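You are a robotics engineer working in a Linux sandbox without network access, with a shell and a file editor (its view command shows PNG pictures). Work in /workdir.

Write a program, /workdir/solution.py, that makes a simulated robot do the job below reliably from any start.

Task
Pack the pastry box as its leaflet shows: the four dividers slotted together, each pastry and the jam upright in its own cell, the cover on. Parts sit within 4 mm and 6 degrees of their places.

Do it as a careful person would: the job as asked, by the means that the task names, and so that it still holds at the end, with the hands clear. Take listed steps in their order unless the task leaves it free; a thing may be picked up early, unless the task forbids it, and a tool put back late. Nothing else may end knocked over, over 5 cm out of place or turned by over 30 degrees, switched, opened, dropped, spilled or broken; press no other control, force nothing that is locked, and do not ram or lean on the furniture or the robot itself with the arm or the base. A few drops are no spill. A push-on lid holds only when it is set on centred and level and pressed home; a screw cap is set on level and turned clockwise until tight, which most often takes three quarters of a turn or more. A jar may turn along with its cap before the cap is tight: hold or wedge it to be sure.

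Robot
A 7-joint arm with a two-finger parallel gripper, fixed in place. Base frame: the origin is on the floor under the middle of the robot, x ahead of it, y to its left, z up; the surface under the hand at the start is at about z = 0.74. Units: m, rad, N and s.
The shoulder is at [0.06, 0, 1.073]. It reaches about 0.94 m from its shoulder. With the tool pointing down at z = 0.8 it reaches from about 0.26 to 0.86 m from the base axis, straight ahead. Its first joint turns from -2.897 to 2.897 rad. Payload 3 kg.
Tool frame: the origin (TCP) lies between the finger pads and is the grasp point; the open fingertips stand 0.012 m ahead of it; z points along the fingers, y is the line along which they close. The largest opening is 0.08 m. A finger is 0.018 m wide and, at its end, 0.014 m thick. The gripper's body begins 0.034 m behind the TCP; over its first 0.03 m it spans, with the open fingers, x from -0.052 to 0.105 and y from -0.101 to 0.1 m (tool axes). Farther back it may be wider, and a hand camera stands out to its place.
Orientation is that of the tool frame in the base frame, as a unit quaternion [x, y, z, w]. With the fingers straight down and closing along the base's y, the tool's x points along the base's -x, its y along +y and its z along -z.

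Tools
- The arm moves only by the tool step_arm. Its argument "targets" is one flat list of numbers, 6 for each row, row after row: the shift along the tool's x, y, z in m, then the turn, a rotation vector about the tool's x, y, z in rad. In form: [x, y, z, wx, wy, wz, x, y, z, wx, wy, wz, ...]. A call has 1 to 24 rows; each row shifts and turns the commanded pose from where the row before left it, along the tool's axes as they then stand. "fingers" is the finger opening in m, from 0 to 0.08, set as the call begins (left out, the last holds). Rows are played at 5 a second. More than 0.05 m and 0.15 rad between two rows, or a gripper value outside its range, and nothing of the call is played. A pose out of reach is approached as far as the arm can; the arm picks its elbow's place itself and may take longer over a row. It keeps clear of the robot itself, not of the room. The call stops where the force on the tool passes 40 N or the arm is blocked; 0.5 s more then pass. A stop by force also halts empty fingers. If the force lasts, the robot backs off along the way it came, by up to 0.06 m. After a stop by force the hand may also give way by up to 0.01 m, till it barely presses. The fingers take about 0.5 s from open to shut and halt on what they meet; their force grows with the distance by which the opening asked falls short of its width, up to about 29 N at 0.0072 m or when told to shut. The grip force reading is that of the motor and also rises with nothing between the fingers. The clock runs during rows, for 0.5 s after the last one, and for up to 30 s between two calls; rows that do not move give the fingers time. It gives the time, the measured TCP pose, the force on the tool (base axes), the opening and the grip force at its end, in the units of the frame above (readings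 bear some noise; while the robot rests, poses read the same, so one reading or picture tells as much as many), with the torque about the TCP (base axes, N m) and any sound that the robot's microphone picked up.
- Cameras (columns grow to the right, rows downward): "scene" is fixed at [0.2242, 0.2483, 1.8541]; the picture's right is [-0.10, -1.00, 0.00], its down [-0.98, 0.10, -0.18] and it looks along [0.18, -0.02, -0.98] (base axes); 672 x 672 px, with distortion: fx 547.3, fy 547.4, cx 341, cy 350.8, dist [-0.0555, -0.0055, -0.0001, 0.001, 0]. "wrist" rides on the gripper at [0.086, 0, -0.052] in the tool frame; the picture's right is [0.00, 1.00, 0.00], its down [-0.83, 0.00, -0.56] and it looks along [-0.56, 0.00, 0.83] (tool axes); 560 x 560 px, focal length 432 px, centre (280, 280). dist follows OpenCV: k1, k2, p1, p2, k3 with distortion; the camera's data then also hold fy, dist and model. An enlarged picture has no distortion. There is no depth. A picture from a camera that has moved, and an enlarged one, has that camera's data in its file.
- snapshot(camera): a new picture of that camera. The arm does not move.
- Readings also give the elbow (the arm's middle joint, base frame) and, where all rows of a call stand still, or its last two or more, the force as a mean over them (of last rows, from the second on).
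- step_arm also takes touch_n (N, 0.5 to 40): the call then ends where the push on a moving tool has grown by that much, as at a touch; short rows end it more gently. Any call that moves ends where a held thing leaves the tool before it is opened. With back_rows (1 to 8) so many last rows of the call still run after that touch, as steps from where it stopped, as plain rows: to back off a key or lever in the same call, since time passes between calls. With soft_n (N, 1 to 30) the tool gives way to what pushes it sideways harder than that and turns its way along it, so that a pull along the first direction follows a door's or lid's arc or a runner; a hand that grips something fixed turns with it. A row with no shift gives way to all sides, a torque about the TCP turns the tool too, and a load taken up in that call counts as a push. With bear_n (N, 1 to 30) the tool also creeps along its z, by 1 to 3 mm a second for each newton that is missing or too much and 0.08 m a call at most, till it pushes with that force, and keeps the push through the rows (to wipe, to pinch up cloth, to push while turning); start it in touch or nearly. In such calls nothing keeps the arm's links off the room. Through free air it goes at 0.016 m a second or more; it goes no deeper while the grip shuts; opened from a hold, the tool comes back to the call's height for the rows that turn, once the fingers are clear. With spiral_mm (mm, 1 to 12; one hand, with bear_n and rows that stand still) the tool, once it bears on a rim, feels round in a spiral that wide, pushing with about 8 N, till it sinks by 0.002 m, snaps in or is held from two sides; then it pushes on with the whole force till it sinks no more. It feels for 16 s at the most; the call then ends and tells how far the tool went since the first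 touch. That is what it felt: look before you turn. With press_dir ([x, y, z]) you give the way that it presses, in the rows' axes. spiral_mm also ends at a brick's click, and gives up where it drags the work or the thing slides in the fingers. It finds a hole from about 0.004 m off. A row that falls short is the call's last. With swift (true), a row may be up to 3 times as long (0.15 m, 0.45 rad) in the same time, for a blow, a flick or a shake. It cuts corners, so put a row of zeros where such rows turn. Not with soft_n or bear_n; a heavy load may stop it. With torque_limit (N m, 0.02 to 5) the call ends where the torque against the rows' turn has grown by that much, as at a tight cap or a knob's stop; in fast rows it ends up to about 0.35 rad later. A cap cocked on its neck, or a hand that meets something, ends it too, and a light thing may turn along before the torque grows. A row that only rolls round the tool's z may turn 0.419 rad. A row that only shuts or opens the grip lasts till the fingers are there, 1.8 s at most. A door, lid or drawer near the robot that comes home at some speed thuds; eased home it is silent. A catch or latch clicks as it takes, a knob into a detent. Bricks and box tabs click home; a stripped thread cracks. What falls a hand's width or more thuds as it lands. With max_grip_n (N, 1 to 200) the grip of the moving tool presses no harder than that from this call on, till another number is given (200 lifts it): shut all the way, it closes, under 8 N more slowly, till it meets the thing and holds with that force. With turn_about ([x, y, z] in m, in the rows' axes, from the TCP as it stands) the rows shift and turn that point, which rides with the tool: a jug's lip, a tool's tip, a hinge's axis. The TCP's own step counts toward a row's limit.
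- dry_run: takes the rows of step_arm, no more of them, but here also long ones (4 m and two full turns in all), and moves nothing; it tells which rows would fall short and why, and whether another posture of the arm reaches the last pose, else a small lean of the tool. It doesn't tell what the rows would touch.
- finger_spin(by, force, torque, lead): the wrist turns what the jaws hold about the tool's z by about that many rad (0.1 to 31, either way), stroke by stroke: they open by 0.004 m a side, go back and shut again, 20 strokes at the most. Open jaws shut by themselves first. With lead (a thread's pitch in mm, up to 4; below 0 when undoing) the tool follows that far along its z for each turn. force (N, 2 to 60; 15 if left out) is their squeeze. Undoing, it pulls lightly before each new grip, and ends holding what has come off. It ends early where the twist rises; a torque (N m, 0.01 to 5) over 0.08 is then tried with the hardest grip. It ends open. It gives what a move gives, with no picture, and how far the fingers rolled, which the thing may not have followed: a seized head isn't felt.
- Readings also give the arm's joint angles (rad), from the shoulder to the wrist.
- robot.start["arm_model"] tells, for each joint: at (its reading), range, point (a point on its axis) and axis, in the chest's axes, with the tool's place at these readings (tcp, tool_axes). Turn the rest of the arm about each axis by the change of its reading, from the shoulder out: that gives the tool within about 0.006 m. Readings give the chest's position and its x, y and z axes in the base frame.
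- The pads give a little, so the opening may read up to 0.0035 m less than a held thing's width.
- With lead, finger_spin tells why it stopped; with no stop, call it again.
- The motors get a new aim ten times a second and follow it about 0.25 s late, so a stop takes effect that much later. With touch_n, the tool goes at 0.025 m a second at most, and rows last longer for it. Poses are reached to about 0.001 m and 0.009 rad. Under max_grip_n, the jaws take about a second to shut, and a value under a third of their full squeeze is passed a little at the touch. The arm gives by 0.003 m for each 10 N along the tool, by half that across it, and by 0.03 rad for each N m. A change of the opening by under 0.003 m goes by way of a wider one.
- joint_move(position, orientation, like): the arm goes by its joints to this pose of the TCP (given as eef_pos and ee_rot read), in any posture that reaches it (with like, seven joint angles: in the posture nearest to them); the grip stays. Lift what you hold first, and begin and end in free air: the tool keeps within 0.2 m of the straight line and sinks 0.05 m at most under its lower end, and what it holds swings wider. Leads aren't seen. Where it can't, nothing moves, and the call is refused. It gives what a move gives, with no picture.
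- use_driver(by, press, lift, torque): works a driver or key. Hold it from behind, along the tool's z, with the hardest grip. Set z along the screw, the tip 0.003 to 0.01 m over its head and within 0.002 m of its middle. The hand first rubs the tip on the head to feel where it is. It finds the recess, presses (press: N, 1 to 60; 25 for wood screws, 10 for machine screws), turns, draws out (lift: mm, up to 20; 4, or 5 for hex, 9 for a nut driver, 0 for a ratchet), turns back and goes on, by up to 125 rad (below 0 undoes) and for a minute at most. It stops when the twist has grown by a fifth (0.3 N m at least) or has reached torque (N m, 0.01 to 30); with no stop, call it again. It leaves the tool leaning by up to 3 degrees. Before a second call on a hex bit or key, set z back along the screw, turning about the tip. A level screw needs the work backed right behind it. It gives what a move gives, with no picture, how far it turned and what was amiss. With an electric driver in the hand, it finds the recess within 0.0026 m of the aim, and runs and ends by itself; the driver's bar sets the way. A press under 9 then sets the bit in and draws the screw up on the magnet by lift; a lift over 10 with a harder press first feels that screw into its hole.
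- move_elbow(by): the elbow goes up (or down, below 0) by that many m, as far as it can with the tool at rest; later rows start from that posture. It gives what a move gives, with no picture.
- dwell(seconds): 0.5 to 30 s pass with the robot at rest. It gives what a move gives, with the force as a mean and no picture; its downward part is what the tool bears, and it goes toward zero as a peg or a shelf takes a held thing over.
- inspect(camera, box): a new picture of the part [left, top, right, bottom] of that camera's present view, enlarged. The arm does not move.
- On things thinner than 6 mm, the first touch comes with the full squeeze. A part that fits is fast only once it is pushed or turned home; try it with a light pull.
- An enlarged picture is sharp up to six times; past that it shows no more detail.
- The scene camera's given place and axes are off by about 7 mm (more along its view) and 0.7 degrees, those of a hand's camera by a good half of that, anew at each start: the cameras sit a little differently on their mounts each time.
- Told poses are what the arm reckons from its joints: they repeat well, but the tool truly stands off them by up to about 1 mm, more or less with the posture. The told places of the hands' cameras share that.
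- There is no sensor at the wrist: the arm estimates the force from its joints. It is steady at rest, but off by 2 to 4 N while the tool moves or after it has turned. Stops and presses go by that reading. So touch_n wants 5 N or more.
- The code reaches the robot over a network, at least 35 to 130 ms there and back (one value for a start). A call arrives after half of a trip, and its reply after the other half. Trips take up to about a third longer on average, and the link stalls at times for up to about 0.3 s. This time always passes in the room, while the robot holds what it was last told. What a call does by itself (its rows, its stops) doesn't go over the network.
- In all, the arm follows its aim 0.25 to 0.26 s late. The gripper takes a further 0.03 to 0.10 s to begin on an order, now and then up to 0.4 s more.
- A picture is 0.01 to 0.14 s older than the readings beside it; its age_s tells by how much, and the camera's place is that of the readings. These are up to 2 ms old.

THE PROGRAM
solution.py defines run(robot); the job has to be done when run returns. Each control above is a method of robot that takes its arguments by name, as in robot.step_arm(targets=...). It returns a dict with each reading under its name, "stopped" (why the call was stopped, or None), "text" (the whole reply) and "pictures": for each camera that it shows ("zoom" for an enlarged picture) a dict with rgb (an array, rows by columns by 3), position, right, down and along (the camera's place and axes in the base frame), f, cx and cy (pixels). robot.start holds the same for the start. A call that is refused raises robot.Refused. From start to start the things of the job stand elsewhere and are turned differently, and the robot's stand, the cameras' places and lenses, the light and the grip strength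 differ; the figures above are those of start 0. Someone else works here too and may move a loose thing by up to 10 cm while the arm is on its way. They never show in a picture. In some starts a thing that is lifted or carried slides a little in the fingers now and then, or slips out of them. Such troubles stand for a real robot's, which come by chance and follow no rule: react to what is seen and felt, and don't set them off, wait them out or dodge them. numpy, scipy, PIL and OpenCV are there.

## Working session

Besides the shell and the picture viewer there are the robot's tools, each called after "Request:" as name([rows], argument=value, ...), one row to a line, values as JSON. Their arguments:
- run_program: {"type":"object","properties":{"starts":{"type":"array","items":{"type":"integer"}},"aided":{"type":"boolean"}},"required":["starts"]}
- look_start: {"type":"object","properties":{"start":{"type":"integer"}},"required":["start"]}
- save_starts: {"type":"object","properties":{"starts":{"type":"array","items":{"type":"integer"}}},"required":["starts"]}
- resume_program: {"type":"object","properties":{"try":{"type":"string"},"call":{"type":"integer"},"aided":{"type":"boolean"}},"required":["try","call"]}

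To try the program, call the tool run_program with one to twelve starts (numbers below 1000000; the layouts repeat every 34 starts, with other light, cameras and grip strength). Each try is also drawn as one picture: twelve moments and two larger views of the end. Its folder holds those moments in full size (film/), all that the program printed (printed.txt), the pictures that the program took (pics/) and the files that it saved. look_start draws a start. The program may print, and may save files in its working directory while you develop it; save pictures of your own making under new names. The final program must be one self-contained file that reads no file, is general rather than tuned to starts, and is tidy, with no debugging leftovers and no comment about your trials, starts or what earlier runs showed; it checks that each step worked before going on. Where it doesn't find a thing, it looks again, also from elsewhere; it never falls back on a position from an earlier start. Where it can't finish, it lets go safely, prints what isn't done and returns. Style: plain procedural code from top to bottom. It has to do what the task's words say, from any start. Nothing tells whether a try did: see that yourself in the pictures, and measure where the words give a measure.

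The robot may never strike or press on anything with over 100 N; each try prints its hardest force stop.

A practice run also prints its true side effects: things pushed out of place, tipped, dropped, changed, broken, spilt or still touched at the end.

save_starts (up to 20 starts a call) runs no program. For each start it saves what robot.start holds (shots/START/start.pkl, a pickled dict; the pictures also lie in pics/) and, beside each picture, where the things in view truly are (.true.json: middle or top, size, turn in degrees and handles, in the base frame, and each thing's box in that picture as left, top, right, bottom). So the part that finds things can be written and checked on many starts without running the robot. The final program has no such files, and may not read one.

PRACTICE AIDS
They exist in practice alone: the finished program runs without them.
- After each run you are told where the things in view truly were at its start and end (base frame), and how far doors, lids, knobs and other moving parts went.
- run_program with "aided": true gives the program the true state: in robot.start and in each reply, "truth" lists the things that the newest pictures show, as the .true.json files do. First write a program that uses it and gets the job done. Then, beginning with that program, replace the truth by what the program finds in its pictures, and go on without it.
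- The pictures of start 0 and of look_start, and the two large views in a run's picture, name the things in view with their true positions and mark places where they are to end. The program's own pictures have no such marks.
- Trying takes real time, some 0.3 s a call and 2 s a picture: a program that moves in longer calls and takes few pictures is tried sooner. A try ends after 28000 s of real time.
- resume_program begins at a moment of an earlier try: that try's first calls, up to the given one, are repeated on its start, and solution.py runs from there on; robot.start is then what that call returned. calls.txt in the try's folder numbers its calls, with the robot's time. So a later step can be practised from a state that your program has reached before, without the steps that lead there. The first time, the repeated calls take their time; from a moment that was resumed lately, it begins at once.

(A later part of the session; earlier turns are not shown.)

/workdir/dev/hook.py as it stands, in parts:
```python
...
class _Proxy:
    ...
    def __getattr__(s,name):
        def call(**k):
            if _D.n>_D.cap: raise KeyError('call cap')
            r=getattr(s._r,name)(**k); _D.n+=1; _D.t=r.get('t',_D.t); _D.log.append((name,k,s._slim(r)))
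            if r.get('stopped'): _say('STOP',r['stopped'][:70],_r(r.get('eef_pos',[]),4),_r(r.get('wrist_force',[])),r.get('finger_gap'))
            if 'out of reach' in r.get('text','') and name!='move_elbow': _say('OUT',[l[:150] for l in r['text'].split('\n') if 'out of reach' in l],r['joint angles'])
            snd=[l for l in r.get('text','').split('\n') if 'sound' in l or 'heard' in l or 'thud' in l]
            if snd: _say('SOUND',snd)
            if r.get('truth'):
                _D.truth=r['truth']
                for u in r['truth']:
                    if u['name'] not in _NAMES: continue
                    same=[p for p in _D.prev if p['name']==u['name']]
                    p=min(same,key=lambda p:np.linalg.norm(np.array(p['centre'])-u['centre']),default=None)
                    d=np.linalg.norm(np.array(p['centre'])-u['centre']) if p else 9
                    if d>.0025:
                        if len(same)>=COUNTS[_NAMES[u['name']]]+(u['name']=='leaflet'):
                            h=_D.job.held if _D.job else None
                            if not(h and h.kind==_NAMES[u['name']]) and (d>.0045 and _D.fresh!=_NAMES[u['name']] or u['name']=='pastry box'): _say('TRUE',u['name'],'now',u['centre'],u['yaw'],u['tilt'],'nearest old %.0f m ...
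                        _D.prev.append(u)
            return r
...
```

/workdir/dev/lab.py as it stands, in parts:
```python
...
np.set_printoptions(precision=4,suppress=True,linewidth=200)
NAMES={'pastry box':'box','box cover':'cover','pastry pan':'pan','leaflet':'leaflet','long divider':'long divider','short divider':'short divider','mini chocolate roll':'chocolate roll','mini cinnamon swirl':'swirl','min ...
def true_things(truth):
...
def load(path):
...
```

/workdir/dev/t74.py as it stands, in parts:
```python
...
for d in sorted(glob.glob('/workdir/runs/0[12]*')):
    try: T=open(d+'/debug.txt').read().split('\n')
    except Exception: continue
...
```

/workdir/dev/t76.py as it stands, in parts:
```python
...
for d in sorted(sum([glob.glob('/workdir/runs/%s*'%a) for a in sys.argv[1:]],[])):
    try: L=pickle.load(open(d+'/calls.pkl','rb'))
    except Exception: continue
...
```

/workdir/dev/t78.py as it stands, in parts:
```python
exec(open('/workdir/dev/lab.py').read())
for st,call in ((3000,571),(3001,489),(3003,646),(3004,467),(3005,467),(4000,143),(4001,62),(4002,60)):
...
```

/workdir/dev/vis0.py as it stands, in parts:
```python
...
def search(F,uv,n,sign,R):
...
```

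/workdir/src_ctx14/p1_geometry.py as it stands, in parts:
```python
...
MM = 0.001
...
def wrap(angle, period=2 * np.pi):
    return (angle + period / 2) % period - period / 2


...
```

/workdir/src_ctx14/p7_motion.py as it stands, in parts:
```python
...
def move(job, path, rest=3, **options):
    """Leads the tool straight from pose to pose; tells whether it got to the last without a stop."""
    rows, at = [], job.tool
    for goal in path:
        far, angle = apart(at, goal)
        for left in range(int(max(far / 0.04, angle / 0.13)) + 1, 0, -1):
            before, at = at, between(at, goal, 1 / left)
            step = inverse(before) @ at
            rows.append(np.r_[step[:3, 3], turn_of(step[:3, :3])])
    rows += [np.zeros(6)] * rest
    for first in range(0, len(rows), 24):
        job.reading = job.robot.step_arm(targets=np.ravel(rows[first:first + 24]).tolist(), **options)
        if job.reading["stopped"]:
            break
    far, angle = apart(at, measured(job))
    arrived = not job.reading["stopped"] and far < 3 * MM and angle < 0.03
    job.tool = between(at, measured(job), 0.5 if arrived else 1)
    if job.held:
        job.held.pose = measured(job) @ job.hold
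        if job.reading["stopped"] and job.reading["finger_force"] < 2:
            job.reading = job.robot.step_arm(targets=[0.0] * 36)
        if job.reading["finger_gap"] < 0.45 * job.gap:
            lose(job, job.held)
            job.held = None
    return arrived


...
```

```bash
cd /workdir && N=40 W=130 python dev/sum.py 033 | grep -v WAYOUT
```

```text
== 033_start3001 fills 21 96 END real 880s The box is packed.
   168 SABOTAGE off croissant -0.0 2.5 -6.0
   171 hold crois@[419 439 795] m0.71 s0.86 err[0 1 -0] -2deg tilt3 gap 35.8 CHANGED 1.7
   177 = check_laid crois@[419 442 744] m0.77 s0.94 err[-0 2 1] -0deg misfit 0.80 off [-0.4 3.2 0.0] -4.6
   181 nudge crois@[418 442 744] m0.77 s0.94 err[-1 2 1] -0deg u0 tip23 across90 lean0 spin-1.7 r0.57 cost-6.3 gap46 misfit 0.80 off [-0.
   224 SABOTAGE off chocolate roll -4.5 0.0 0.0
   227 hold choco@[508 359 797] m0.78 s0.69 err[-0 1 1] 2deg tilt4 gap 36.4 CHANGED 0.7
   233 = check_laid choco@[507 356 744] m0.81 s0.90 err[1 0 1] -0deg misfit 1.14 off [-3.6 -2.8 0.0] -0.8
   237 nudge choco@[506 357 744] m0.81 s0.90 err[0 1 1] -0deg u0 tip23 across90 lean0 spin1.7 r0.57 cost-5.2 gap46 misfit 1.14 off [-3.6 
   326 SABOTAGE off chocolate roll 0.0 -4.5 -0.0
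   334 = check_laid choco@[343 357 744] m0.84 s0.95 err[0 1 1] -0deg misfit 1.10 off [-0.2 -4.4 0.0] -0.8
   337 nudge choco@[343 357 744] m0.84 s0.95 err[0 1 1] -0deg u0 tip23 across90 lean0 spin-1.6 r0.46 cost-8.3 gap46 misfit 1.10 off [-0.2
   344 TRUE mini chocolate roll now [0.347, 0.36, 0.758] 140.0 0 nearest old 6 mm
   371 grasp crois@[702 11 741] m0.83 s0.99 err[0 0 1] -0deg u0 tip16 across90 lean21 spin0.6 r0.64 cost3.1 gap48 PARK[0.612 0.094] t0
   399 SABOTAGE off croissant 0.0 -2.5 6.0
   407 = check_laid crois@[439 275 744] m0.77 s0.96 err[-0 1 1] -0deg misfit 1.19 off [-1.2 -2.3 0.0] 7.1
   410 nudge crois@[438 276 744] m0.77 s0.96 err[-1 2 1] -0deg u0 tip23 across90 lean0 spin-1.2 r0.47 cost-4.8 gap46 misfit 1.19 off [-1.
   444 TRUE box cover now [0.378, 0.384, 0.802] -31.0 11 nearest old 35 mm
   445 lose cover@[428 358 796] m0.85 s1.00 err[50 -26 33] -10deg tilt11
   445 SABOTAGE drop cover u0.86
   451 SABOTAGE result cover@[386 384 764] m0.82 s1.00 err[1 0 -0] 0deg tilt11 tilt 11.0
   455 grasp cover@[386 383 764] m0.82 s1.00 err[0 -0 -0] 0deg tilt11 u0 tip55 across90 lean11 spin-1.4 r0.50 cost0.0 gap21 PARK[0.210 0.
   513 TRUTH []
== 033_start3004 fills 23 77 END real 927s The box is packed.
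   89 = check_laid long @[449 356 753] m0.74 s0.85 err[-0 -1 0] -0deg misfit 0.71 off [1.0 0.7 0.0] 0.6 (4s)
   161 SABOTAGE off croissant -0.0 2.5 -6.0
   170 = check_laid crois@[461 460 743] m0.83 s0.94 err[0 -0 0] -0deg misfit 1.04 off [-0.0 3.5 0.0] -6.3
   173 nudge crois@[461 460 743] m0.83 s0.94 err[0 -0 0] -0deg u0 tip23 across90 lean0 spin-1.7 r0.61 cost-7.3 gap46 misfit 1.04 off [-0.
   220 SABOTAGE off chocolate roll -0.0 4.5 0.0
   228 = check_laid choco@[552 372 743] m0.78 s0.96 err[-0 1 1] -2deg misfit 1.29 off [-0.4 5.1 -0.0] -2.3
   234 nudge choco@[551 372 743] m0.78 s0.96 err[-1 1 1] -2deg u0 tip23 across90 lean0 spin-1.5 r0.62 cost-10.6 gap46 misfit 1.29 off [-0
   256 SABOTAGE off brioche -4 2 0
   269 = check_laid brioc@[420 425 743] m0.76 s0.89 err[-1 1 1] misfit 1.32 off [-4.5 2.7 -0.0] -0.0
   344 SABOTAGE off chocolate roll 4.5 0.0 0.0
   352 = check_laid choco@[387 378 743] m0.74 s1.00 err[-1 -1 1] -1deg misfit 1.12 off [4.4 -0.6 0.0] -2.6
   355 nudge choco@[387 379 743] m0.74 s1.00 err[-1 -0 1] -1deg u0 tip23 across0 lean0 spin-0.1 r0.50 cost-9.1 gap60 misfit 1.12 off [4.4
   362 TRUE mini chocolate roll now [0.384, 0.382, 0.759] -44.0 0 nearest old 5 mm
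   389 TRUE mini croissant now [0.858, 0.211, 0.756] 50.0 0 nearest old 85 mm
   390 lose crois@[820 289 740] m0.11 s1.00 err[-38 78 0] 0deg
   390 = grasp False gap 80.1
   407 grasp crois@[857 212 740] m0.85 s0.91 err[-1 1 0] 1deg u0 tip14 across90 lean14 spin0.6 r0.82 cost1.7 gap53 PARK[0.683 0.185] t0
   436 SABOTAGE off croissant -0.0 2.5 6.0
   444 = check_laid crois@[475 296 743] m0.81 s0.93 err[-0 1 0] -1deg misfit 1.05 off [-0.5 2.8 0.0] 6.3
   449 nudge crois@[475 296 743] m0.81 s0.93 err[-0 1 0] -1deg u0 tip23 across90 lean0 spin-1.3 r0.51 cost-5.9 gap46 misfit 1.05 off [-0.
   481 TRUE box cover now [0.43, 0.386, 0.803] -33.0 11 nearest old 37 mm
   482 lose cover@[461 379 796] m0.82 s1.00 err[31 -7 32] -5deg tilt11
   482 SABOTAGE drop cover u0.95
   490 SABOTAGE result cover@[437 387 764] m0.82 s1.00 err[-0 1 -1] 0deg tilt11 tilt 11.0
   494 grasp cover@[437 387 764] m0.82 s1.00 err[-0 1 -1] 0deg tilt11 u0 tip55 across90 lean11 spin-1.4 r0.53 cost0.0 gap21 PARK[0.225 0.
   556 TRUTH ['cro 2.9mm 2deg t0', 'cro 0.1mm 5deg t0']
== 033_start3007 fills 26 72 END real 990s The box is packed.
   19 found box@[450 402 740] m0.80 s0.94 err[4 3 0] -180deg
   172 SABOTAGE off croissant 0.0 -2.5 -6.0
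   178 hold crois@[439 479 751] m0.69 s0.83 err[-234 381 10] -82deg gap 35.0 CHANGED 2.4
   220 SABOTAGE off chocolate roll -0.0 4.5 -0.0
   228 = check_laid choco@[532 394 744] m0.78 s1.00 err[1 0 1] -0deg misfit 0.74 off [0.6 2.9 0.0] -0.7
   285 SABOTAGE off brioche -4 2 0
   286 STOP stopped in row 15: the held thing left the tool; the commanded pose is [0.5349 0.2955 0.8352] [-1.3 2.5 -0.6] 0.0
   286 lose brioc@[535 295 796] m0.74 s0.74 err[-49 92 55]
   307 nudge choco@[532 393 744] m0.82 s1.00 err[1 -1 1] -1deg u0 tip23 across90 lean0 spin-1.5 r0.61 cost-5.4 gap46 misfit 0.76 off [1.2
   352 SABOTAGE off chocolate roll -0.0 -4.5 0.0
   356 hold choco@[363 401 793] m0.76 s0.56 err[1 1 2] -3deg tilt1 gap 46.6 CHANGED 5.1
   364 = check_laid choco@[363 402 744] m0.85 s0.86 err[2 0 1] -1deg misfit 1.02 off [0.7 -4.0 0.0] -1.2
   367 nudge choco@[363 402 744] m0.85 s0.86 err[2 0 1] -1deg u0 tip23 across90 lean0 spin1.4 r0.50 cost-7.8 gap46 misfit 1.02 off [0.7 -
   395 SABOTAGE off swirl -4 -2 0
   405 = check_laid swirl@[404 362 744] m0.86 s1.00 err[0 -1 1] misfit 1.19 off [-4.0 -2.6 0.0] 0.0
   410 grasp swirl@[405 361 744] m0.86 s1.00 err[1 -2 1] u0 tip24 across119 lean0 spin-0.8 r0.50 cost3.1 gap56 PARK[0.556 0.508] t0
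   453 grasp crois@[829 152 741] m0.81 s0.87 err[-0 -1 1] -0deg u0 tip5 across30 lean12 spin2.4 r0.78 cost3.5 gap66 PARK[0.682 0.190] t0
   460 TRUE mini croissant now [0.835, 0.154, 0.756] -165.0 0 nearest old 6 mm
   483 SABOTAGE off croissant 0 0 8
   485 hold crois@[455 316 796] m0.73 s0.83 err[0 0 -0] -2deg tilt3 gap 36.0 CHANGED 1.4
   491 = check_laid crois@[454 317 744] m0.77 s0.96 err[-0 0 1] 0deg misfit 1.64 off [-1.2 -0.2 0.0] 9.8
   495 nudge crois@[454 317 744] m0.77 s0.96 err[-0 0 1] 0deg u0 tip23 across90 lean0 spin-1.3 r0.51 cost-1.0 gap46 misfit 1.64 off [-1.2
   506 = check_laid crois@[455 317 744] m0.78 s0.96 err[1 -1 1] -0deg misfit 1.35 off [0.6 0.4 0.0] 8.1
   510 nudge crois@[455 317 744] m0.78 s0.96 err[1 -1 1] -0deg u0 tip23 across90 lean0 spin-1.3 r0.51 cost-1.2 gap46 misfit 1.35 off [0.6
   521 = check_laid crois@[455 317 744] m0.81 s0.94 err[1 -0 1] -2deg misfit 0.98 off [0.3 0.1 0.0] 5.9
   531 nudge crois@[455 316 744] m0.78 s0.95 err[1 -1 1] -0deg u0 tip23 across90 lean0 spin-1.3 r0.51 cost-0.9 gap46 misfit 1.23 off [0.2
   542 = check_laid crois@[454 316 744] m0.80 s0.94 err[1 -1 1] -2deg misfit 0.72 off [0.2 -0.9 0.0] 4.3
   552 nudge crois@[454 316 744] m0.79 s0.95 err[1 -1 1] 0deg u0 tip23 across90 lean0 spin-1.3 r0.50 cost-2.7 gap46 misfit 1.12 off [0.3 
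   582 TRUE box cover now [0.377, 0.453, 0.799] 9.0 9 nearest old 35 mm
   583 lose cover@[395 440 796] m0.86 s1.00 err[18 -13 36] -12deg tilt9
   583 SABOTAGE drop cover u0.71
   589 SABOTAGE result cover@[382 447 760] m0.89 s1.00 err[0 -1 -0] 0deg tilt9 tilt 9.7
   593 grasp cover@[382 447 760] m0.89 s1.00 err[0 -1 -0] 0deg tilt9 u0 tip55 across90 lean10 spin-0.8 r0.55 cost0.0 gap21 PARK[0.209 0.5
   645 TRUTH ['cro 1.5mm 5deg t0']
== 033_start3009 fills 21 72 END real 848s The box is packed.
   19 found box@[567 473 740] m0.67 s1.00 err[-3 -4 0] 180deg
   154 SABOTAGE off croissant 0 4 0
   158 hold crois@[531 551 796] m0.71 s0.83 err[-193 200 55] 21deg gap 36.0 CHANGED 1.1
   164 = check_laid crois@[529 554 743] m0.77 s0.96 err[-1 1 0] -1deg misfit 1.37 off [-2.4 4.9 0.0] 0.8
   168 nudge crois@[529 553 743] m0.77 s0.96 err[-1 0 0] -1deg u0 tip23 across90 lean0 spin-1.2 r0.73 cost-9.2 gap46 misfit 1.37 off [-2.
   176 TRUE mini croissant now [0.528, 0.548, 0.759] -21.0 0 nearest old 5 mm
   214 SABOTAGE off chocolate roll -0.0 -4.5 -0.0
   222 = check_laid choco@[646 499 743] m0.74 s0.93 err[-0 -1 1] -1deg misfit 1.71 off [0.4 -6.8 0.0] 0.3
   225 nudge choco@[646 499 743] m0.74 s0.93 err[0 -1 1] -1deg u0 tip23 across90 lean0 spin-1.0 r0.77 cost-12.8 gap46 misfit 1.71 off [0.
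   233 TRUE mini chocolate roll now [0.648, 0.505, 0.758] -18.0 0 nearest old 5 mm
   273 SABOTAGE off jam 4 -2 0
   284 = check_laid jam@[574 474 743] m0.83 s1.00 err[1 -0 0] misfit 1.10 off [4.0 -1.8 0.0] -0.0
   339 SABOTAGE off chocolate roll -4.5 -0.0 0.0
   347 = check_laid choco@[490 450 743] m0.80 s1.00 err[0 -0 1] -2deg misfit 0.87 off [-3.5 0.3 -0.0] -2.2
   350 nudge choco@[491 450 743] m0.80 s1.00 err[1 -0 1] -2deg u0 tip23 across0 lean0 spin0.4 r0.62 cost-7.0 gap60 misfit 0.87 off [-3.5 
   388 grasp crois@[869 337 740] m0.83 s0.94 err[-0 -0 0] -0deg u0 tip14 across70 lean34 spin3.1 r0.87 cost4.5 gap55 PARK[0.740 0.293] t0
   419 SABOTAGE off croissant 0.0 2.5 -6.0
   427 = check_laid crois@[614 407 743] m0.81 s0.98 err[0 -0 0] -0deg misfit 0.74 off [1.7 1.6 0.0] -4.4
   448 TRUE box cover now [0.47, 0.542, 0.8] 27.0 15 nearest old 35 mm
   449 lose cover@[499 519 795] m0.84 s1.00 err[30 -23 34] -13deg tilt15
   449 SABOTAGE drop cover u0.70
   455 SABOTAGE result cover@[475 532 762] m0.80 s0.99 err[-0 -0 -0] -0deg tilt15 tilt 15.8
   459 grasp cover@[475 532 762] m0.89 s0.99 err[0 -0 -0] -0deg tilt15 u0 tip55 across90 lean16 spin-0.5 r0.68 cost0.0 gap21 TUMBLED16 PA
   513 TRUTH ['cro 2.4mm 4deg t0']
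== 033_start4001 fills 11 17 END real 541s The box is packed.
   51 TRUE box cover now [0.331, 0.414, 0.796] -119.0 11 nearest old 41 mm
   52 lose cover@[371 387 796] m0.87 s1.00 err[40 -27 39] -12deg tilt11
   52 SABOTAGE drop cover u0.78
   58 SABOTAGE result cover@[338 409 758] m0.84 s0.98 err[0 -0 0] -1deg tilt11 tilt 11.3
   58 = find_missing ['long divider', 'short divider'] (16s)
   62 grasp cover@[338 409 758] m0.84 s0.98 err[1 -0 0] -1deg tilt11 u0 tip55 across90 lean11 spin0.1 r0.49 cost0.0 gap21 PARK[0.171 0.5
   104 TRUE box cover now [0.209, 0.488, 0.779] -60.0 0 nearest old 40 mm
   105 lose cover@[245 473 796] m0.86 s1.00 err[36 -15 56] -14deg
   105 SABOTAGE drop cover u0.20
   111 SABOTAGE result cover@[210 488 740] m0.88 s0.98 err[1 -0 0] -0deg tilt 0.1
   111 = find_missing ['long divider', 'short divider'] (14s)
   121 TRUE box cover now [0.148, 0.514, 0.779] -62.0 0 nearest old 26 mm
   122 lose cover@[210 488 740] m0.18 s0.76 err[62 -26 0] 2deg
   122 = grasp False gap 80.0
   128 SABOTAGE result cover@[148 514 740] m0.80 s1.00 err[0 0 -0] 1deg tilt 0.3
   128 = find_missing ['long divider', 'short divider'] (12s)
   147 TRUE box cover now [0.305, 0.431, 0.793] -119.0 9 nearest old 31 mm
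   148 lose cover@[351 407 796] m0.83 s1.00 err[46 -25 42] -7deg tilt9
   148 SABOTAGE drop cover u0.65
   154 SABOTAGE result cover@[311 428 755] m0.85 s0.97 err[1 0 0] 0deg tilt9 tilt 8.9
   154 = find_missing ['long divider', 'short divider'] (13s)
   158 grasp cover@[311 428 755] m0.90 s1.00 err[1 0 0] 0deg tilt9 u0 tip55 across90 lean9 spin0.0 r0.50 cost0.0 gap21 PARK[0.149 0.514] 
   198 TRUE box cover now [0.341, 0.413, 0.797] -126.0 12 nearest old 10 mm
   199 lose cover@[383 375 796] m0.85 s1.00 err[42 -38 38] -14deg tilt12
   199 SABOTAGE drop cover u0.80
   205 SABOTAGE result cover@[348 408 759] m0.81 s0.97 err[0 -1 -0] -1deg tilt12 tilt 12.4
   205 = find_missing ['long divider', 'short divider'] (14s)
   209 grasp cover@[348 408 759] m0.81 s0.97 err[0 -1 -0] -1deg tilt12 u0 tip55 across90 lean12 spin-0.1 r0.50 cost0.0 gap21 PARK[0.149 0
   248 TRUE box cover now [0.383, 0.375, 0.804] -140.0 0 nearest old 32 mm
   249 lose cover@[398 358 796] m0.85 s1.00 err[15 -17 31] -6deg
   249 SABOTAGE drop cover u0.96
   255 SABOTAGE result cover@[384 374 765] m0.87 s1.00 err[1 -1 0] 0deg tilt 0.6
   255 = find_missing ['long divider', 'short divider'] (13s)
   259 grasp cover@[385 374 765] m0.87 s1.00 err[1 -1 0] 0deg u0 tip55 across90 lean1 spin-0.2 r0.50 cost0.0 gap21 PARK[0.149 0.514] t0
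   307 TRUTH []
== 033_start4002 fills 12 60 END real 615s nd; return _f(job,gap)                                    ~~
   15 found box@[522 327 740] m0.77 s1.00 err[3 7 0] -180deg
   15 found cover@[286 453 740] m0.78 s0.99 err[1 8 0] -180deg
   53 TRUE box cover now [0.469, 0.364, 0.797] -119.0 9 nearest old 37 mm
   54 lose cover@[518 319 796] m0.85 s1.00 err[49 -45 38] -11deg tilt9
   54 SABOTAGE drop cover u0.89
   60 SABOTAGE result cover@[473 359 757] m0.78 s1.00 err[1 -0 -1] 0deg tilt9 tilt 8.9
   60 = find_missing ['long divider', 'short divider'] (23s)
   64 grasp cover@[473 359 757] m0.78 s1.00 err[1 0 -1] 0deg tilt9 u0 tip55 across90 lean9 spin0.3 r0.55 cost0.0 gap21 PARK[0.285 0.445]
   73 lose cover@[474 359 813] m0.82 s1.00 err[2 1 55] 0deg tilt9
   79 SABOTAGE result cover@[471 358 758] m0.85 s0.99 err[-1 -0 -1] -0deg tilt9 tilt 9.3
   79 = find_missing ['long divider', 'short divider'] (15s)
   83 grasp cover@[471 358 758] m0.85 s0.99 err[-1 -0 -1] -0deg tilt9 u0 tip55 across90 lean9 spin0.3 r0.55 cost0.0 gap21 PARK[0.285 0.4
   127 TRUE long divider now [0.369, 0.571, 0.757] -43.0 8 nearest old 5 mm
   127 TRUE box cover now [0.37, 0.417, 0.794] -96.0 9 nearest old 40 mm
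   128 lose cover@[418 391 796] m0.85 s1.00 err[48 -26 41] -9deg tilt9
   128 SABOTAGE drop cover u0.36
   134 SABOTAGE result cover@[376 415 755] m0.82 s1.00 err[-0 -0 -1] 0deg tilt9 tilt 9.2
   134 = find_missing ['long divider', 'short divider'] (14s)
   138 grasp cover@[376 416 755] m0.89 s0.99 err[0 0 -1] 0deg tilt9 u0 tip55 across90 lean9 spin0.5 r0.52 cost0.0 gap21 PARK[0.285 0.444]
   177 TRUE box cover now [0.361, 0.418, 0.794] -92.0 9 nearest old 9 mm
   178 lose cover@[419 390 795] m0.86 s1.00 err[58 -28 40] -13deg tilt9
   178 SABOTAGE drop cover u0.34
   184 SABOTAGE result cover@[367 417 755] m0.81 s1.00 err[-0 0 -1] 0deg tilt9 tilt 9.4
   184 = find_missing ['long divider', 'short divider'] (14s)
   188 grasp cover@[367 417 755] m0.89 s0.99 err[-0 0 -1] 0deg tilt9 u0 tip55 across90 lean9 spin0.6 r0.51 cost0.0 gap21 PARK[0.286 0.444
   232 TRUE box cover now [0.498, 0.337, 0.804] -124.0 0 nearest old 29 mm
   233 lose cover@[517 319 795] m0.83 s1.00 err[19 -18 30] -5deg
   233 SABOTAGE drop cover u0.96
   239 SABOTAGE result cover@[499 336 764] m0.84 s1.00 err[1 -0 -1] -0deg tilt 0.5
   239 = find_missing ['long divider', 'short divider'] (12s)
   243 grasp cover@[499 337 764] m0.84 s1.00 err[1 -0 -1] 0deg u0 tip55 across90 lean1 spin0.3 r0.55 cost0.0 gap21 PARK[0.286 0.445] t0
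   283 TRUE box cover now [0.421, 0.39, 0.797] -106.0 9 nearest old 38 mm
   284 lose cover@[470 358 795] m0.84 s1.00 err[49 -31 37] -11deg tilt9
   284 SABOTAGE drop cover u0.60
   290 SABOTAGE result cover@[426 387 757] m0.80 s1.00 err[0 0 -1] -0deg tilt9 tilt 8.9
   290 = find_missing ['long divider', 'short divider'] (11s)
   294 grasp cover@[426 386 757] m0.87 s1.00 err[0 0 -1] -0deg tilt9 u0 tip55 across90 lean9 spin0.5 r0.53 cost0.0 gap21 PARK[0.286 0.445
   302 lose cover@[425 386 813] m0.83 s1.00 err[5 7 57] 2deg tilt9
   308 SABOTAGE result cover@[421 379 756] m0.82 s1.00 err[-0 -0 -1] -0deg tilt9 tilt 8.8
   308 = find_missing ['long divider', 'short divider'] (11s)
   ... 5 more
```

```bash
cd /workdir && cat > dev/t79.py <<'E'
exec(open('/workdir/dev/lab.py').read())
import re
for d in sorted(glob.glob('runs/033_start3*')+glob.glob('runs/032_start3*')):
    T=open(d+'/debug.txt').read().split('\n'); ns=[(int(l.split()[0]),l) for l in T if re.search(r'\d +nudge crois',l)]
    if not ns: continue
    L=pickle.load(open(d+'/calls.pkl','rb'))
    def tru(i,p,step):
        while 0<i<len(L):
            t=[u for u in L[i][2].get('truth') or [] if u['name']=='mini croissant' and np.linalg.norm(np.array(u['centre'][:2])-p[:2])<.02]
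            b=[u for u in L[i][2].get('truth') or [] if u['name']=='pastry box']
            if t and b: return wrap(t[0]['yaw']-b[0]['yaw'],180),t[0]['centre'][2]
            i+=step
        return None
    for n,l in ns:
        p=np.array([float(x) for x in re.search(r'@\[(.*?)\]',l).group(1).split()])/1000
        s=''
        for i in range(n,n+12):
            k=L[i][1]; r=L[i][2]
            if 'fingers' in k and abs(k['fingers']-.03)<.0006:
                s='gap %.1f F%.1f -> %.1f F%.1f z%.1f wf%s'%(r['finger_gap']/MM,r['finger_force'],L[i+1][2]['finger_gap']/MM,L[i+1][2]['finger_force'],r['eef_pos'][2]/MM,L[i+1][2]['wrist_force']); break
        print(d[5:],n,l[l.index('misfit'):],tru(n,p,-1),'->',tru(i+2,p,1),s)
    del L
E
timeout 500 python dev/t79.py; sed -n 1,168p src/p7_motion.py
```

```text
032_start3000 203 misfit 1.10 off [0.4 -4.4 0.0] -0.7 (0.0, 0.759) -> (-2.0, 0.759) gap 30.3 F0.4 -> 30.3 F1.7 z778.7 wf[0.0, 0.6, 2.3]
032_start3000 475 misfit 1.57 off [-1.3 1.4 -0.0] -9.4 (-9.0, 0.759) -> (-3.0, 0.759) gap 30.0 F0.6 -> 30.0 F1.3 z778.9 wf[-1.1, -0.4, 5.8]
032_start3001 205 misfit 1.07 off [0.7 2.4 0.0] -6.4 (-5.0, 0.759) -> (-3.0, 0.759) gap 30.0 F1.0 -> 29.7 F0.4 z779.1 wf[-0.6, -0.9, 3.6]
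032_start3001 452 misfit 1.29 off [-0.9 -1.8 0.0] 7.7 (8.0, 0.759) -> (3.0, 0.759) gap 30.2 F1.1 -> 30.5 F2.2 z779.0 wf[-1.0, -1.6, 1.3]
032_start3002 171 misfit 1.68 off [0.1 -0.1 0.0] -10.1 (-10.0, 0.759) -> (3.0, 0.759) gap 29.2 F2.8 -> 30.2 F1.2 z778.7 wf[2.0, -1.9, 4.5]
032_start3003 559 misfit 1.23 off [-0.2 4.9 -0.0] 2.2 (2.0, 0.759) -> (0.0, 0.759) gap 31.0 F0.2 -> 30.7 F0.1 z778.9 wf[0.0, 1.1, -1.0]
032_start3004 176 misfit 0.93 off [0.3 2.6 -0.0] -5.6 (-5.0, 0.759) -> (-1.0, 0.759) gap 30.2 F1.5 -> 30.2 F0.9 z778.6 wf[-0.1, 0.7, 2.4]
032_start3004 424 misfit 1.12 off [0.1 2.8 0.0] 6.7 (5.0, 0.759) -> (2.0, 0.759) gap 30.8 F0.0 -> 30.5 F1.7 z779.5 wf[1.4, 0.0, 3.0]
032_start3005 169 misfit 1.14 off [-1.3 -2.1 0.0] 6.8 (8.0, 0.759) -> (6.0, 0.759) gap 30.9 F0.0 -> 30.7 F1.1 z778.7 wf[-0.7, -0.6, 2.6]
032_start3005 426 misfit 1.39 off [-1.2 1.0 0.0] -8.3 (-7.0, 0.759) -> (-2.0, 0.759) gap 28.6 F2.4 -> 29.9 F1.0 z779.7 wf[0.8, -0.9, 1.1]
033_start3001 181 misfit 0.80 off [-0.4 3.2 0.0] -4.6 (-5.0, 0.759) -> (-2.0, 0.759) gap 30.0 F0.1 -> 30.0 F0.0 z779.4 wf[1.4, 0.0, 1.1]
033_start3001 410 misfit 1.19 off [-1.2 -2.3 0.0] 7.1 (7.0, 0.759) -> (3.0, 0.759) gap 33.9 F0.1 -> 30.8 F0.1 z779.0 wf[-1.7, -0.4, 0.1]
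033_start3004 173 misfit 1.04 off [-0.0 3.5 0.0] -6.3 (-6.0, 0.759) -> (-3.0, 0.759) gap 29.7 F0.1 -> 29.7 F0.5 z779.3 wf[-0.5, 2.6, 2.3]
033_start3004 449 misfit 1.05 off [-0.5 2.8 0.0] 6.3 (7.0, 0.759) -> (5.0, 0.759) gap 30.8 F0.0 -> 28.6 F1.8 z779.4 wf[0.6, -0.9, 2.8]
033_start3007 495 misfit 1.64 off [-1.2 -0.2 0.0] 9.8 (9.0, 0.759) -> (8.0, 0.759) gap 31.0 F0.1 -> 31.0 F0.0 z778.8 wf[0.3, -1.0, -0.5]
033_start3007 510 misfit 1.35 off [0.6 0.4 0.0] 8.1 (8.0, 0.759) -> (7.0, 0.759) gap 30.7 F0.3 -> 29.5 F0.1 z778.7 wf[0.1, 1.1, -1.3]
033_start3007 531 misfit 1.23 off [0.2 -0.2 0.0] 7.4 (7.0, 0.759) -> (6.0, 0.759) gap 28.3 F1.4 -> 28.3 F1.8 z780.0 wf[-1.6, -1.0, 3.6]
033_start3007 552 misfit 1.12 off [0.3 -1.1 0.0] 6.7 (6.0, 0.759) -> (5.0, 0.759) gap 34.8 F1.2 -> 29.8 F0.1 z779.0 wf[0.1, 1.3, 1.3]
033_start3009 168 misfit 1.37 off [-2.4 4.9 0.0] 0.8 (2.0, 0.759) -> (-1.0, 0.759) gap 33.7 F2.6 -> 29.5 F0.1 z778.5 wf[2.1, 0.5, -1.1]
# ---------------------------------------------------------------- moving and looking

WIDE = 0.08
CARRY = 0.055


def measured(job):
    return pose(job.reading["eef_pos"], Rotation.from_quat(job.reading["ee_rot"]).as_matrix())


def move(job, path, rest=3, **options):
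    """Leads the tool straight from pose to pose; tells whether it got to the last without a stop."""
    rows, at = [], job.tool
    for goal in path:
        far, angle = apart(at, goal)
        for left in range(int(max(far / 0.04, angle / 0.13)) + 1, 0, -1):
            before, at = at, between(at, goal, 1 / left)
            step = inverse(before) @ at
            rows.append(np.r_[step[:3, 3], turn_of(step[:3, :3])])
    rows += [np.zeros(6)] * rest
    for first in range(0, len(rows), 24):
        job.reading = job.robot.step_arm(targets=np.ravel(rows[first:first + 24]).tolist(), **options)
        if job.reading["stopped"]:
            break
    far, angle = apart(at, measured(job))
    arrived = not job.reading["stopped"] and far < 3 * MM and angle < 0.03
    job.tool = between(at, measured(job), 0.5 if arrived else 1)
    if job.held:
        job.held.pose = measured(job) @ job.hold
        if job.reading["stopped"] and job.reading["finger_force"] < 2:
            job.reading = job.robot.step_arm(targets=[0.0] * 36)
        if job.reading["finger_gap"] < 0.45 * job.gap:
            lose(job, job.held)
            job.held = None
    return arrived


def line_up(job, tool):
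    """Comes to rest at a pose close by, more exactly than a single move does."""
    for _ in range(4):
        move(job, [tool])
        if spread(measured(job), tool) < 0.3 * MM:
            break


def set_fingers(job, gap, force=200):
    """Opens or shuts the fingers and waits until they have come to rest."""
    job.gap = min(gap, WIDE)
    move(job, [], 3, fingers=float(job.gap), max_grip_n=force)
    for _ in range(4):
        before = job.reading["finger_gap"]
        if abs(before - job.gap) < MM or job.held:
            break
        move(job, [], 1)
        if abs(job.reading["finger_gap"] - before) < 0.4 * MM:
            break
    job.gap = job.reading["finger_gap"]


def room_on_way(job, tool):
    """How far the hand and its load stay from the known things and from any low unknown one."""
    room, lowest = room_for_hand(job, tool, job.gap, [job.held]), corners(tool, finger_blocks(job.gap))[:, 2].min()
    if job.held:
        load = tool @ job.hold, MODELS[job.held.kind].blocks
        room, lowest = min(room, room_of(job, *load, [job.held])), min(lowest, corners(*load)[:, 2].min())
    return min(room, lowest - job.table - 0.04) if strain(tool) < 1.4 else -1


def route(job, goal):
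    """The way to a pose: round about the shoulder, and higher or farther in where that is needed."""
    start, end = posture(job.tool), posture(goal)
    enough = min(0.02, room_on_way(job, job.tool), room_on_way(job, goal)) - 3 * MM
    best, most = None, -np.inf
    for rise, radius in ((0, 1), (0, 0.6), (0, 0.5), (0.02, 1), (0.04, 0.7), (0.04, 0.55), (0.04, 0.45),
                         (0.09, 0.6), (0.15, 0.45), (0.3, 0.45)):
        stances = [start, start.copy(), end.copy(), end]
        for via in stances[1:3]:
            via[4:] *= 1 if via[1] < radius else 0.5
            via[1:3] = min(via[1], radius), max(start[2], end[2]) + rise
        path = []
        for a, b in zip(stances, stances[1:]):
            count = int(np.linalg.norm((b - a) * (a[1], 1, 1, 0.3, 0.3, 0.3, 0.3)) / 0.033 + 0.97)
            path += [tool_at(a + (b - a) * (i + 1) / count) for i in range(count)]
        path = path[:-1] + [goal]
        room = min(room_on_way(job, tool) for tool in path)
        if room > most:
            best, most = path, room
        if room >= enough:
            break
    return best


def mend_posture(job):
    """Brings the elbow back above the arm where it has wandered to the side."""
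    if abs(job.reading["joint angles"][2]) > 0.45:
        side, _, _, spin = posture(job.tool)[:4]
        try:
            if room_on_way(job, job.tool) > 0.07:
                job.robot.joint_move(position=job.reading["eef_pos"], orientation=job.reading["ee_rot"],
                                     like=[float(side), 0, 0, 2.2, 0, 0.8, float(-spin)])
            else:
                job.robot.move_elbow(by=0.3)
        except job.robot.Refused:
            pass
        move(job, [])


def travel(job, goal):
    """Goes to a pose through free air; tells whether it got there, with its load if it had one."""
    load = job.held
    for wander in (0.9, np.inf):
        arrived = move(job, route(job, goal))
        if job.held is not load:
            return False
        if (not arrived and apart(job.tool, goal)[0] > 3 * MM) or abs(job.reading["joint angles"][2]) > wander:
            side, radius, height, spin = posture(job.tool)[:4]
            move(job, route(job, tool_at(np.r_[side, np.clip(radius, 0.45, 0.6), max(height, job.table + 0.2), spin, 0, 0, 0])))
        mend_posture(job)
        if apart(job.tool, goal)[0] < 3 * MM and apart(job.tool, goal)[1] < 0.05:
            return job.held is load
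    return False


def look(job):
    picture = job.robot.snapshot(camera="wrist")["pictures"]["wrist"]
    return new_view(picture, job.reading["eef_pos"], job.reading["finger_gap"])


def viewpoint(target, spin, pitch, distance):
    """The tool pose from which the camera has this point in the middle of its picture."""
    axes = downward(bearing(target - SHOULDER) + spin) @ turn(pitch * Y)
    return pose(target - axes @ (distance * MOUNT[:3, 2] + MOUNT[:3, 3]), axes)


def can_look(job, tool, target):
    camera = (tool @ MOUNT)[:3, 3]
    return (strain(tool) < 0.8 and room_on_way(job, tool) > 0.025
            and not any(behind(thing.pose, MODELS[thing.kind].blocks, target[None], camera)[0]
                        for thing in job.things if thing.kind == "leaflet"))


def overlook(job, place, distance=0.3, count=1, spin=None):
    """Views of a place on the counter from above, each from another side."""
    target, views = np.r_[place[:2], job.table + 0.02], []
    for _ in range(count):
        wish = posture(job.tool)[3] if spin is None or views else spin
        options = []
        for turned, pitch, extra in itertools.product(np.arange(-1.6, 3.3, 0.4), (0.6, 0.35, 0.1), (0, 0.08)):
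            tool = viewpoint(target, turned, pitch, distance + extra)
            again = max([0] + [np.pi - apart(tool, view.tool)[1] for view in views])
            options.append((0.4 * abs(turned - wish) + 2 * abs(pitch - 0.4) + 10 * extra + 1.2 * again, tool))
        tool = next((tool for _, tool in sorted(options, key=lambda option: option[0])
                     if can_look(job, tool, target)), None)
        if tool is not None and travel(job, tool):
            views.append(look(job))
    return views


def look_closely(job, place):
    """Slanting views of a place from close by, all the way round."""
    target, views = np.r_[place[:2], job.table + 0.02], []
    for spin in sorted((-1.5, 0, 1.5, 3), reverse=bool(posture(job.tool)[3] > 0.8)):
        tools = [viewpoint(target, spin + turned, pitch, distance)
                 for pitch, distance in ((-0.15, 0.18), (0, 0.2), (0.15, 0.22), (0.35, 0.24)) for turned in (0, 0.4, -0.4)]
        tool = next((tool for tool in tools if can_look(job, tool, target)), None)
        if tool is not None and travel(job, tool):
            views.append(look(job))
    return views
```

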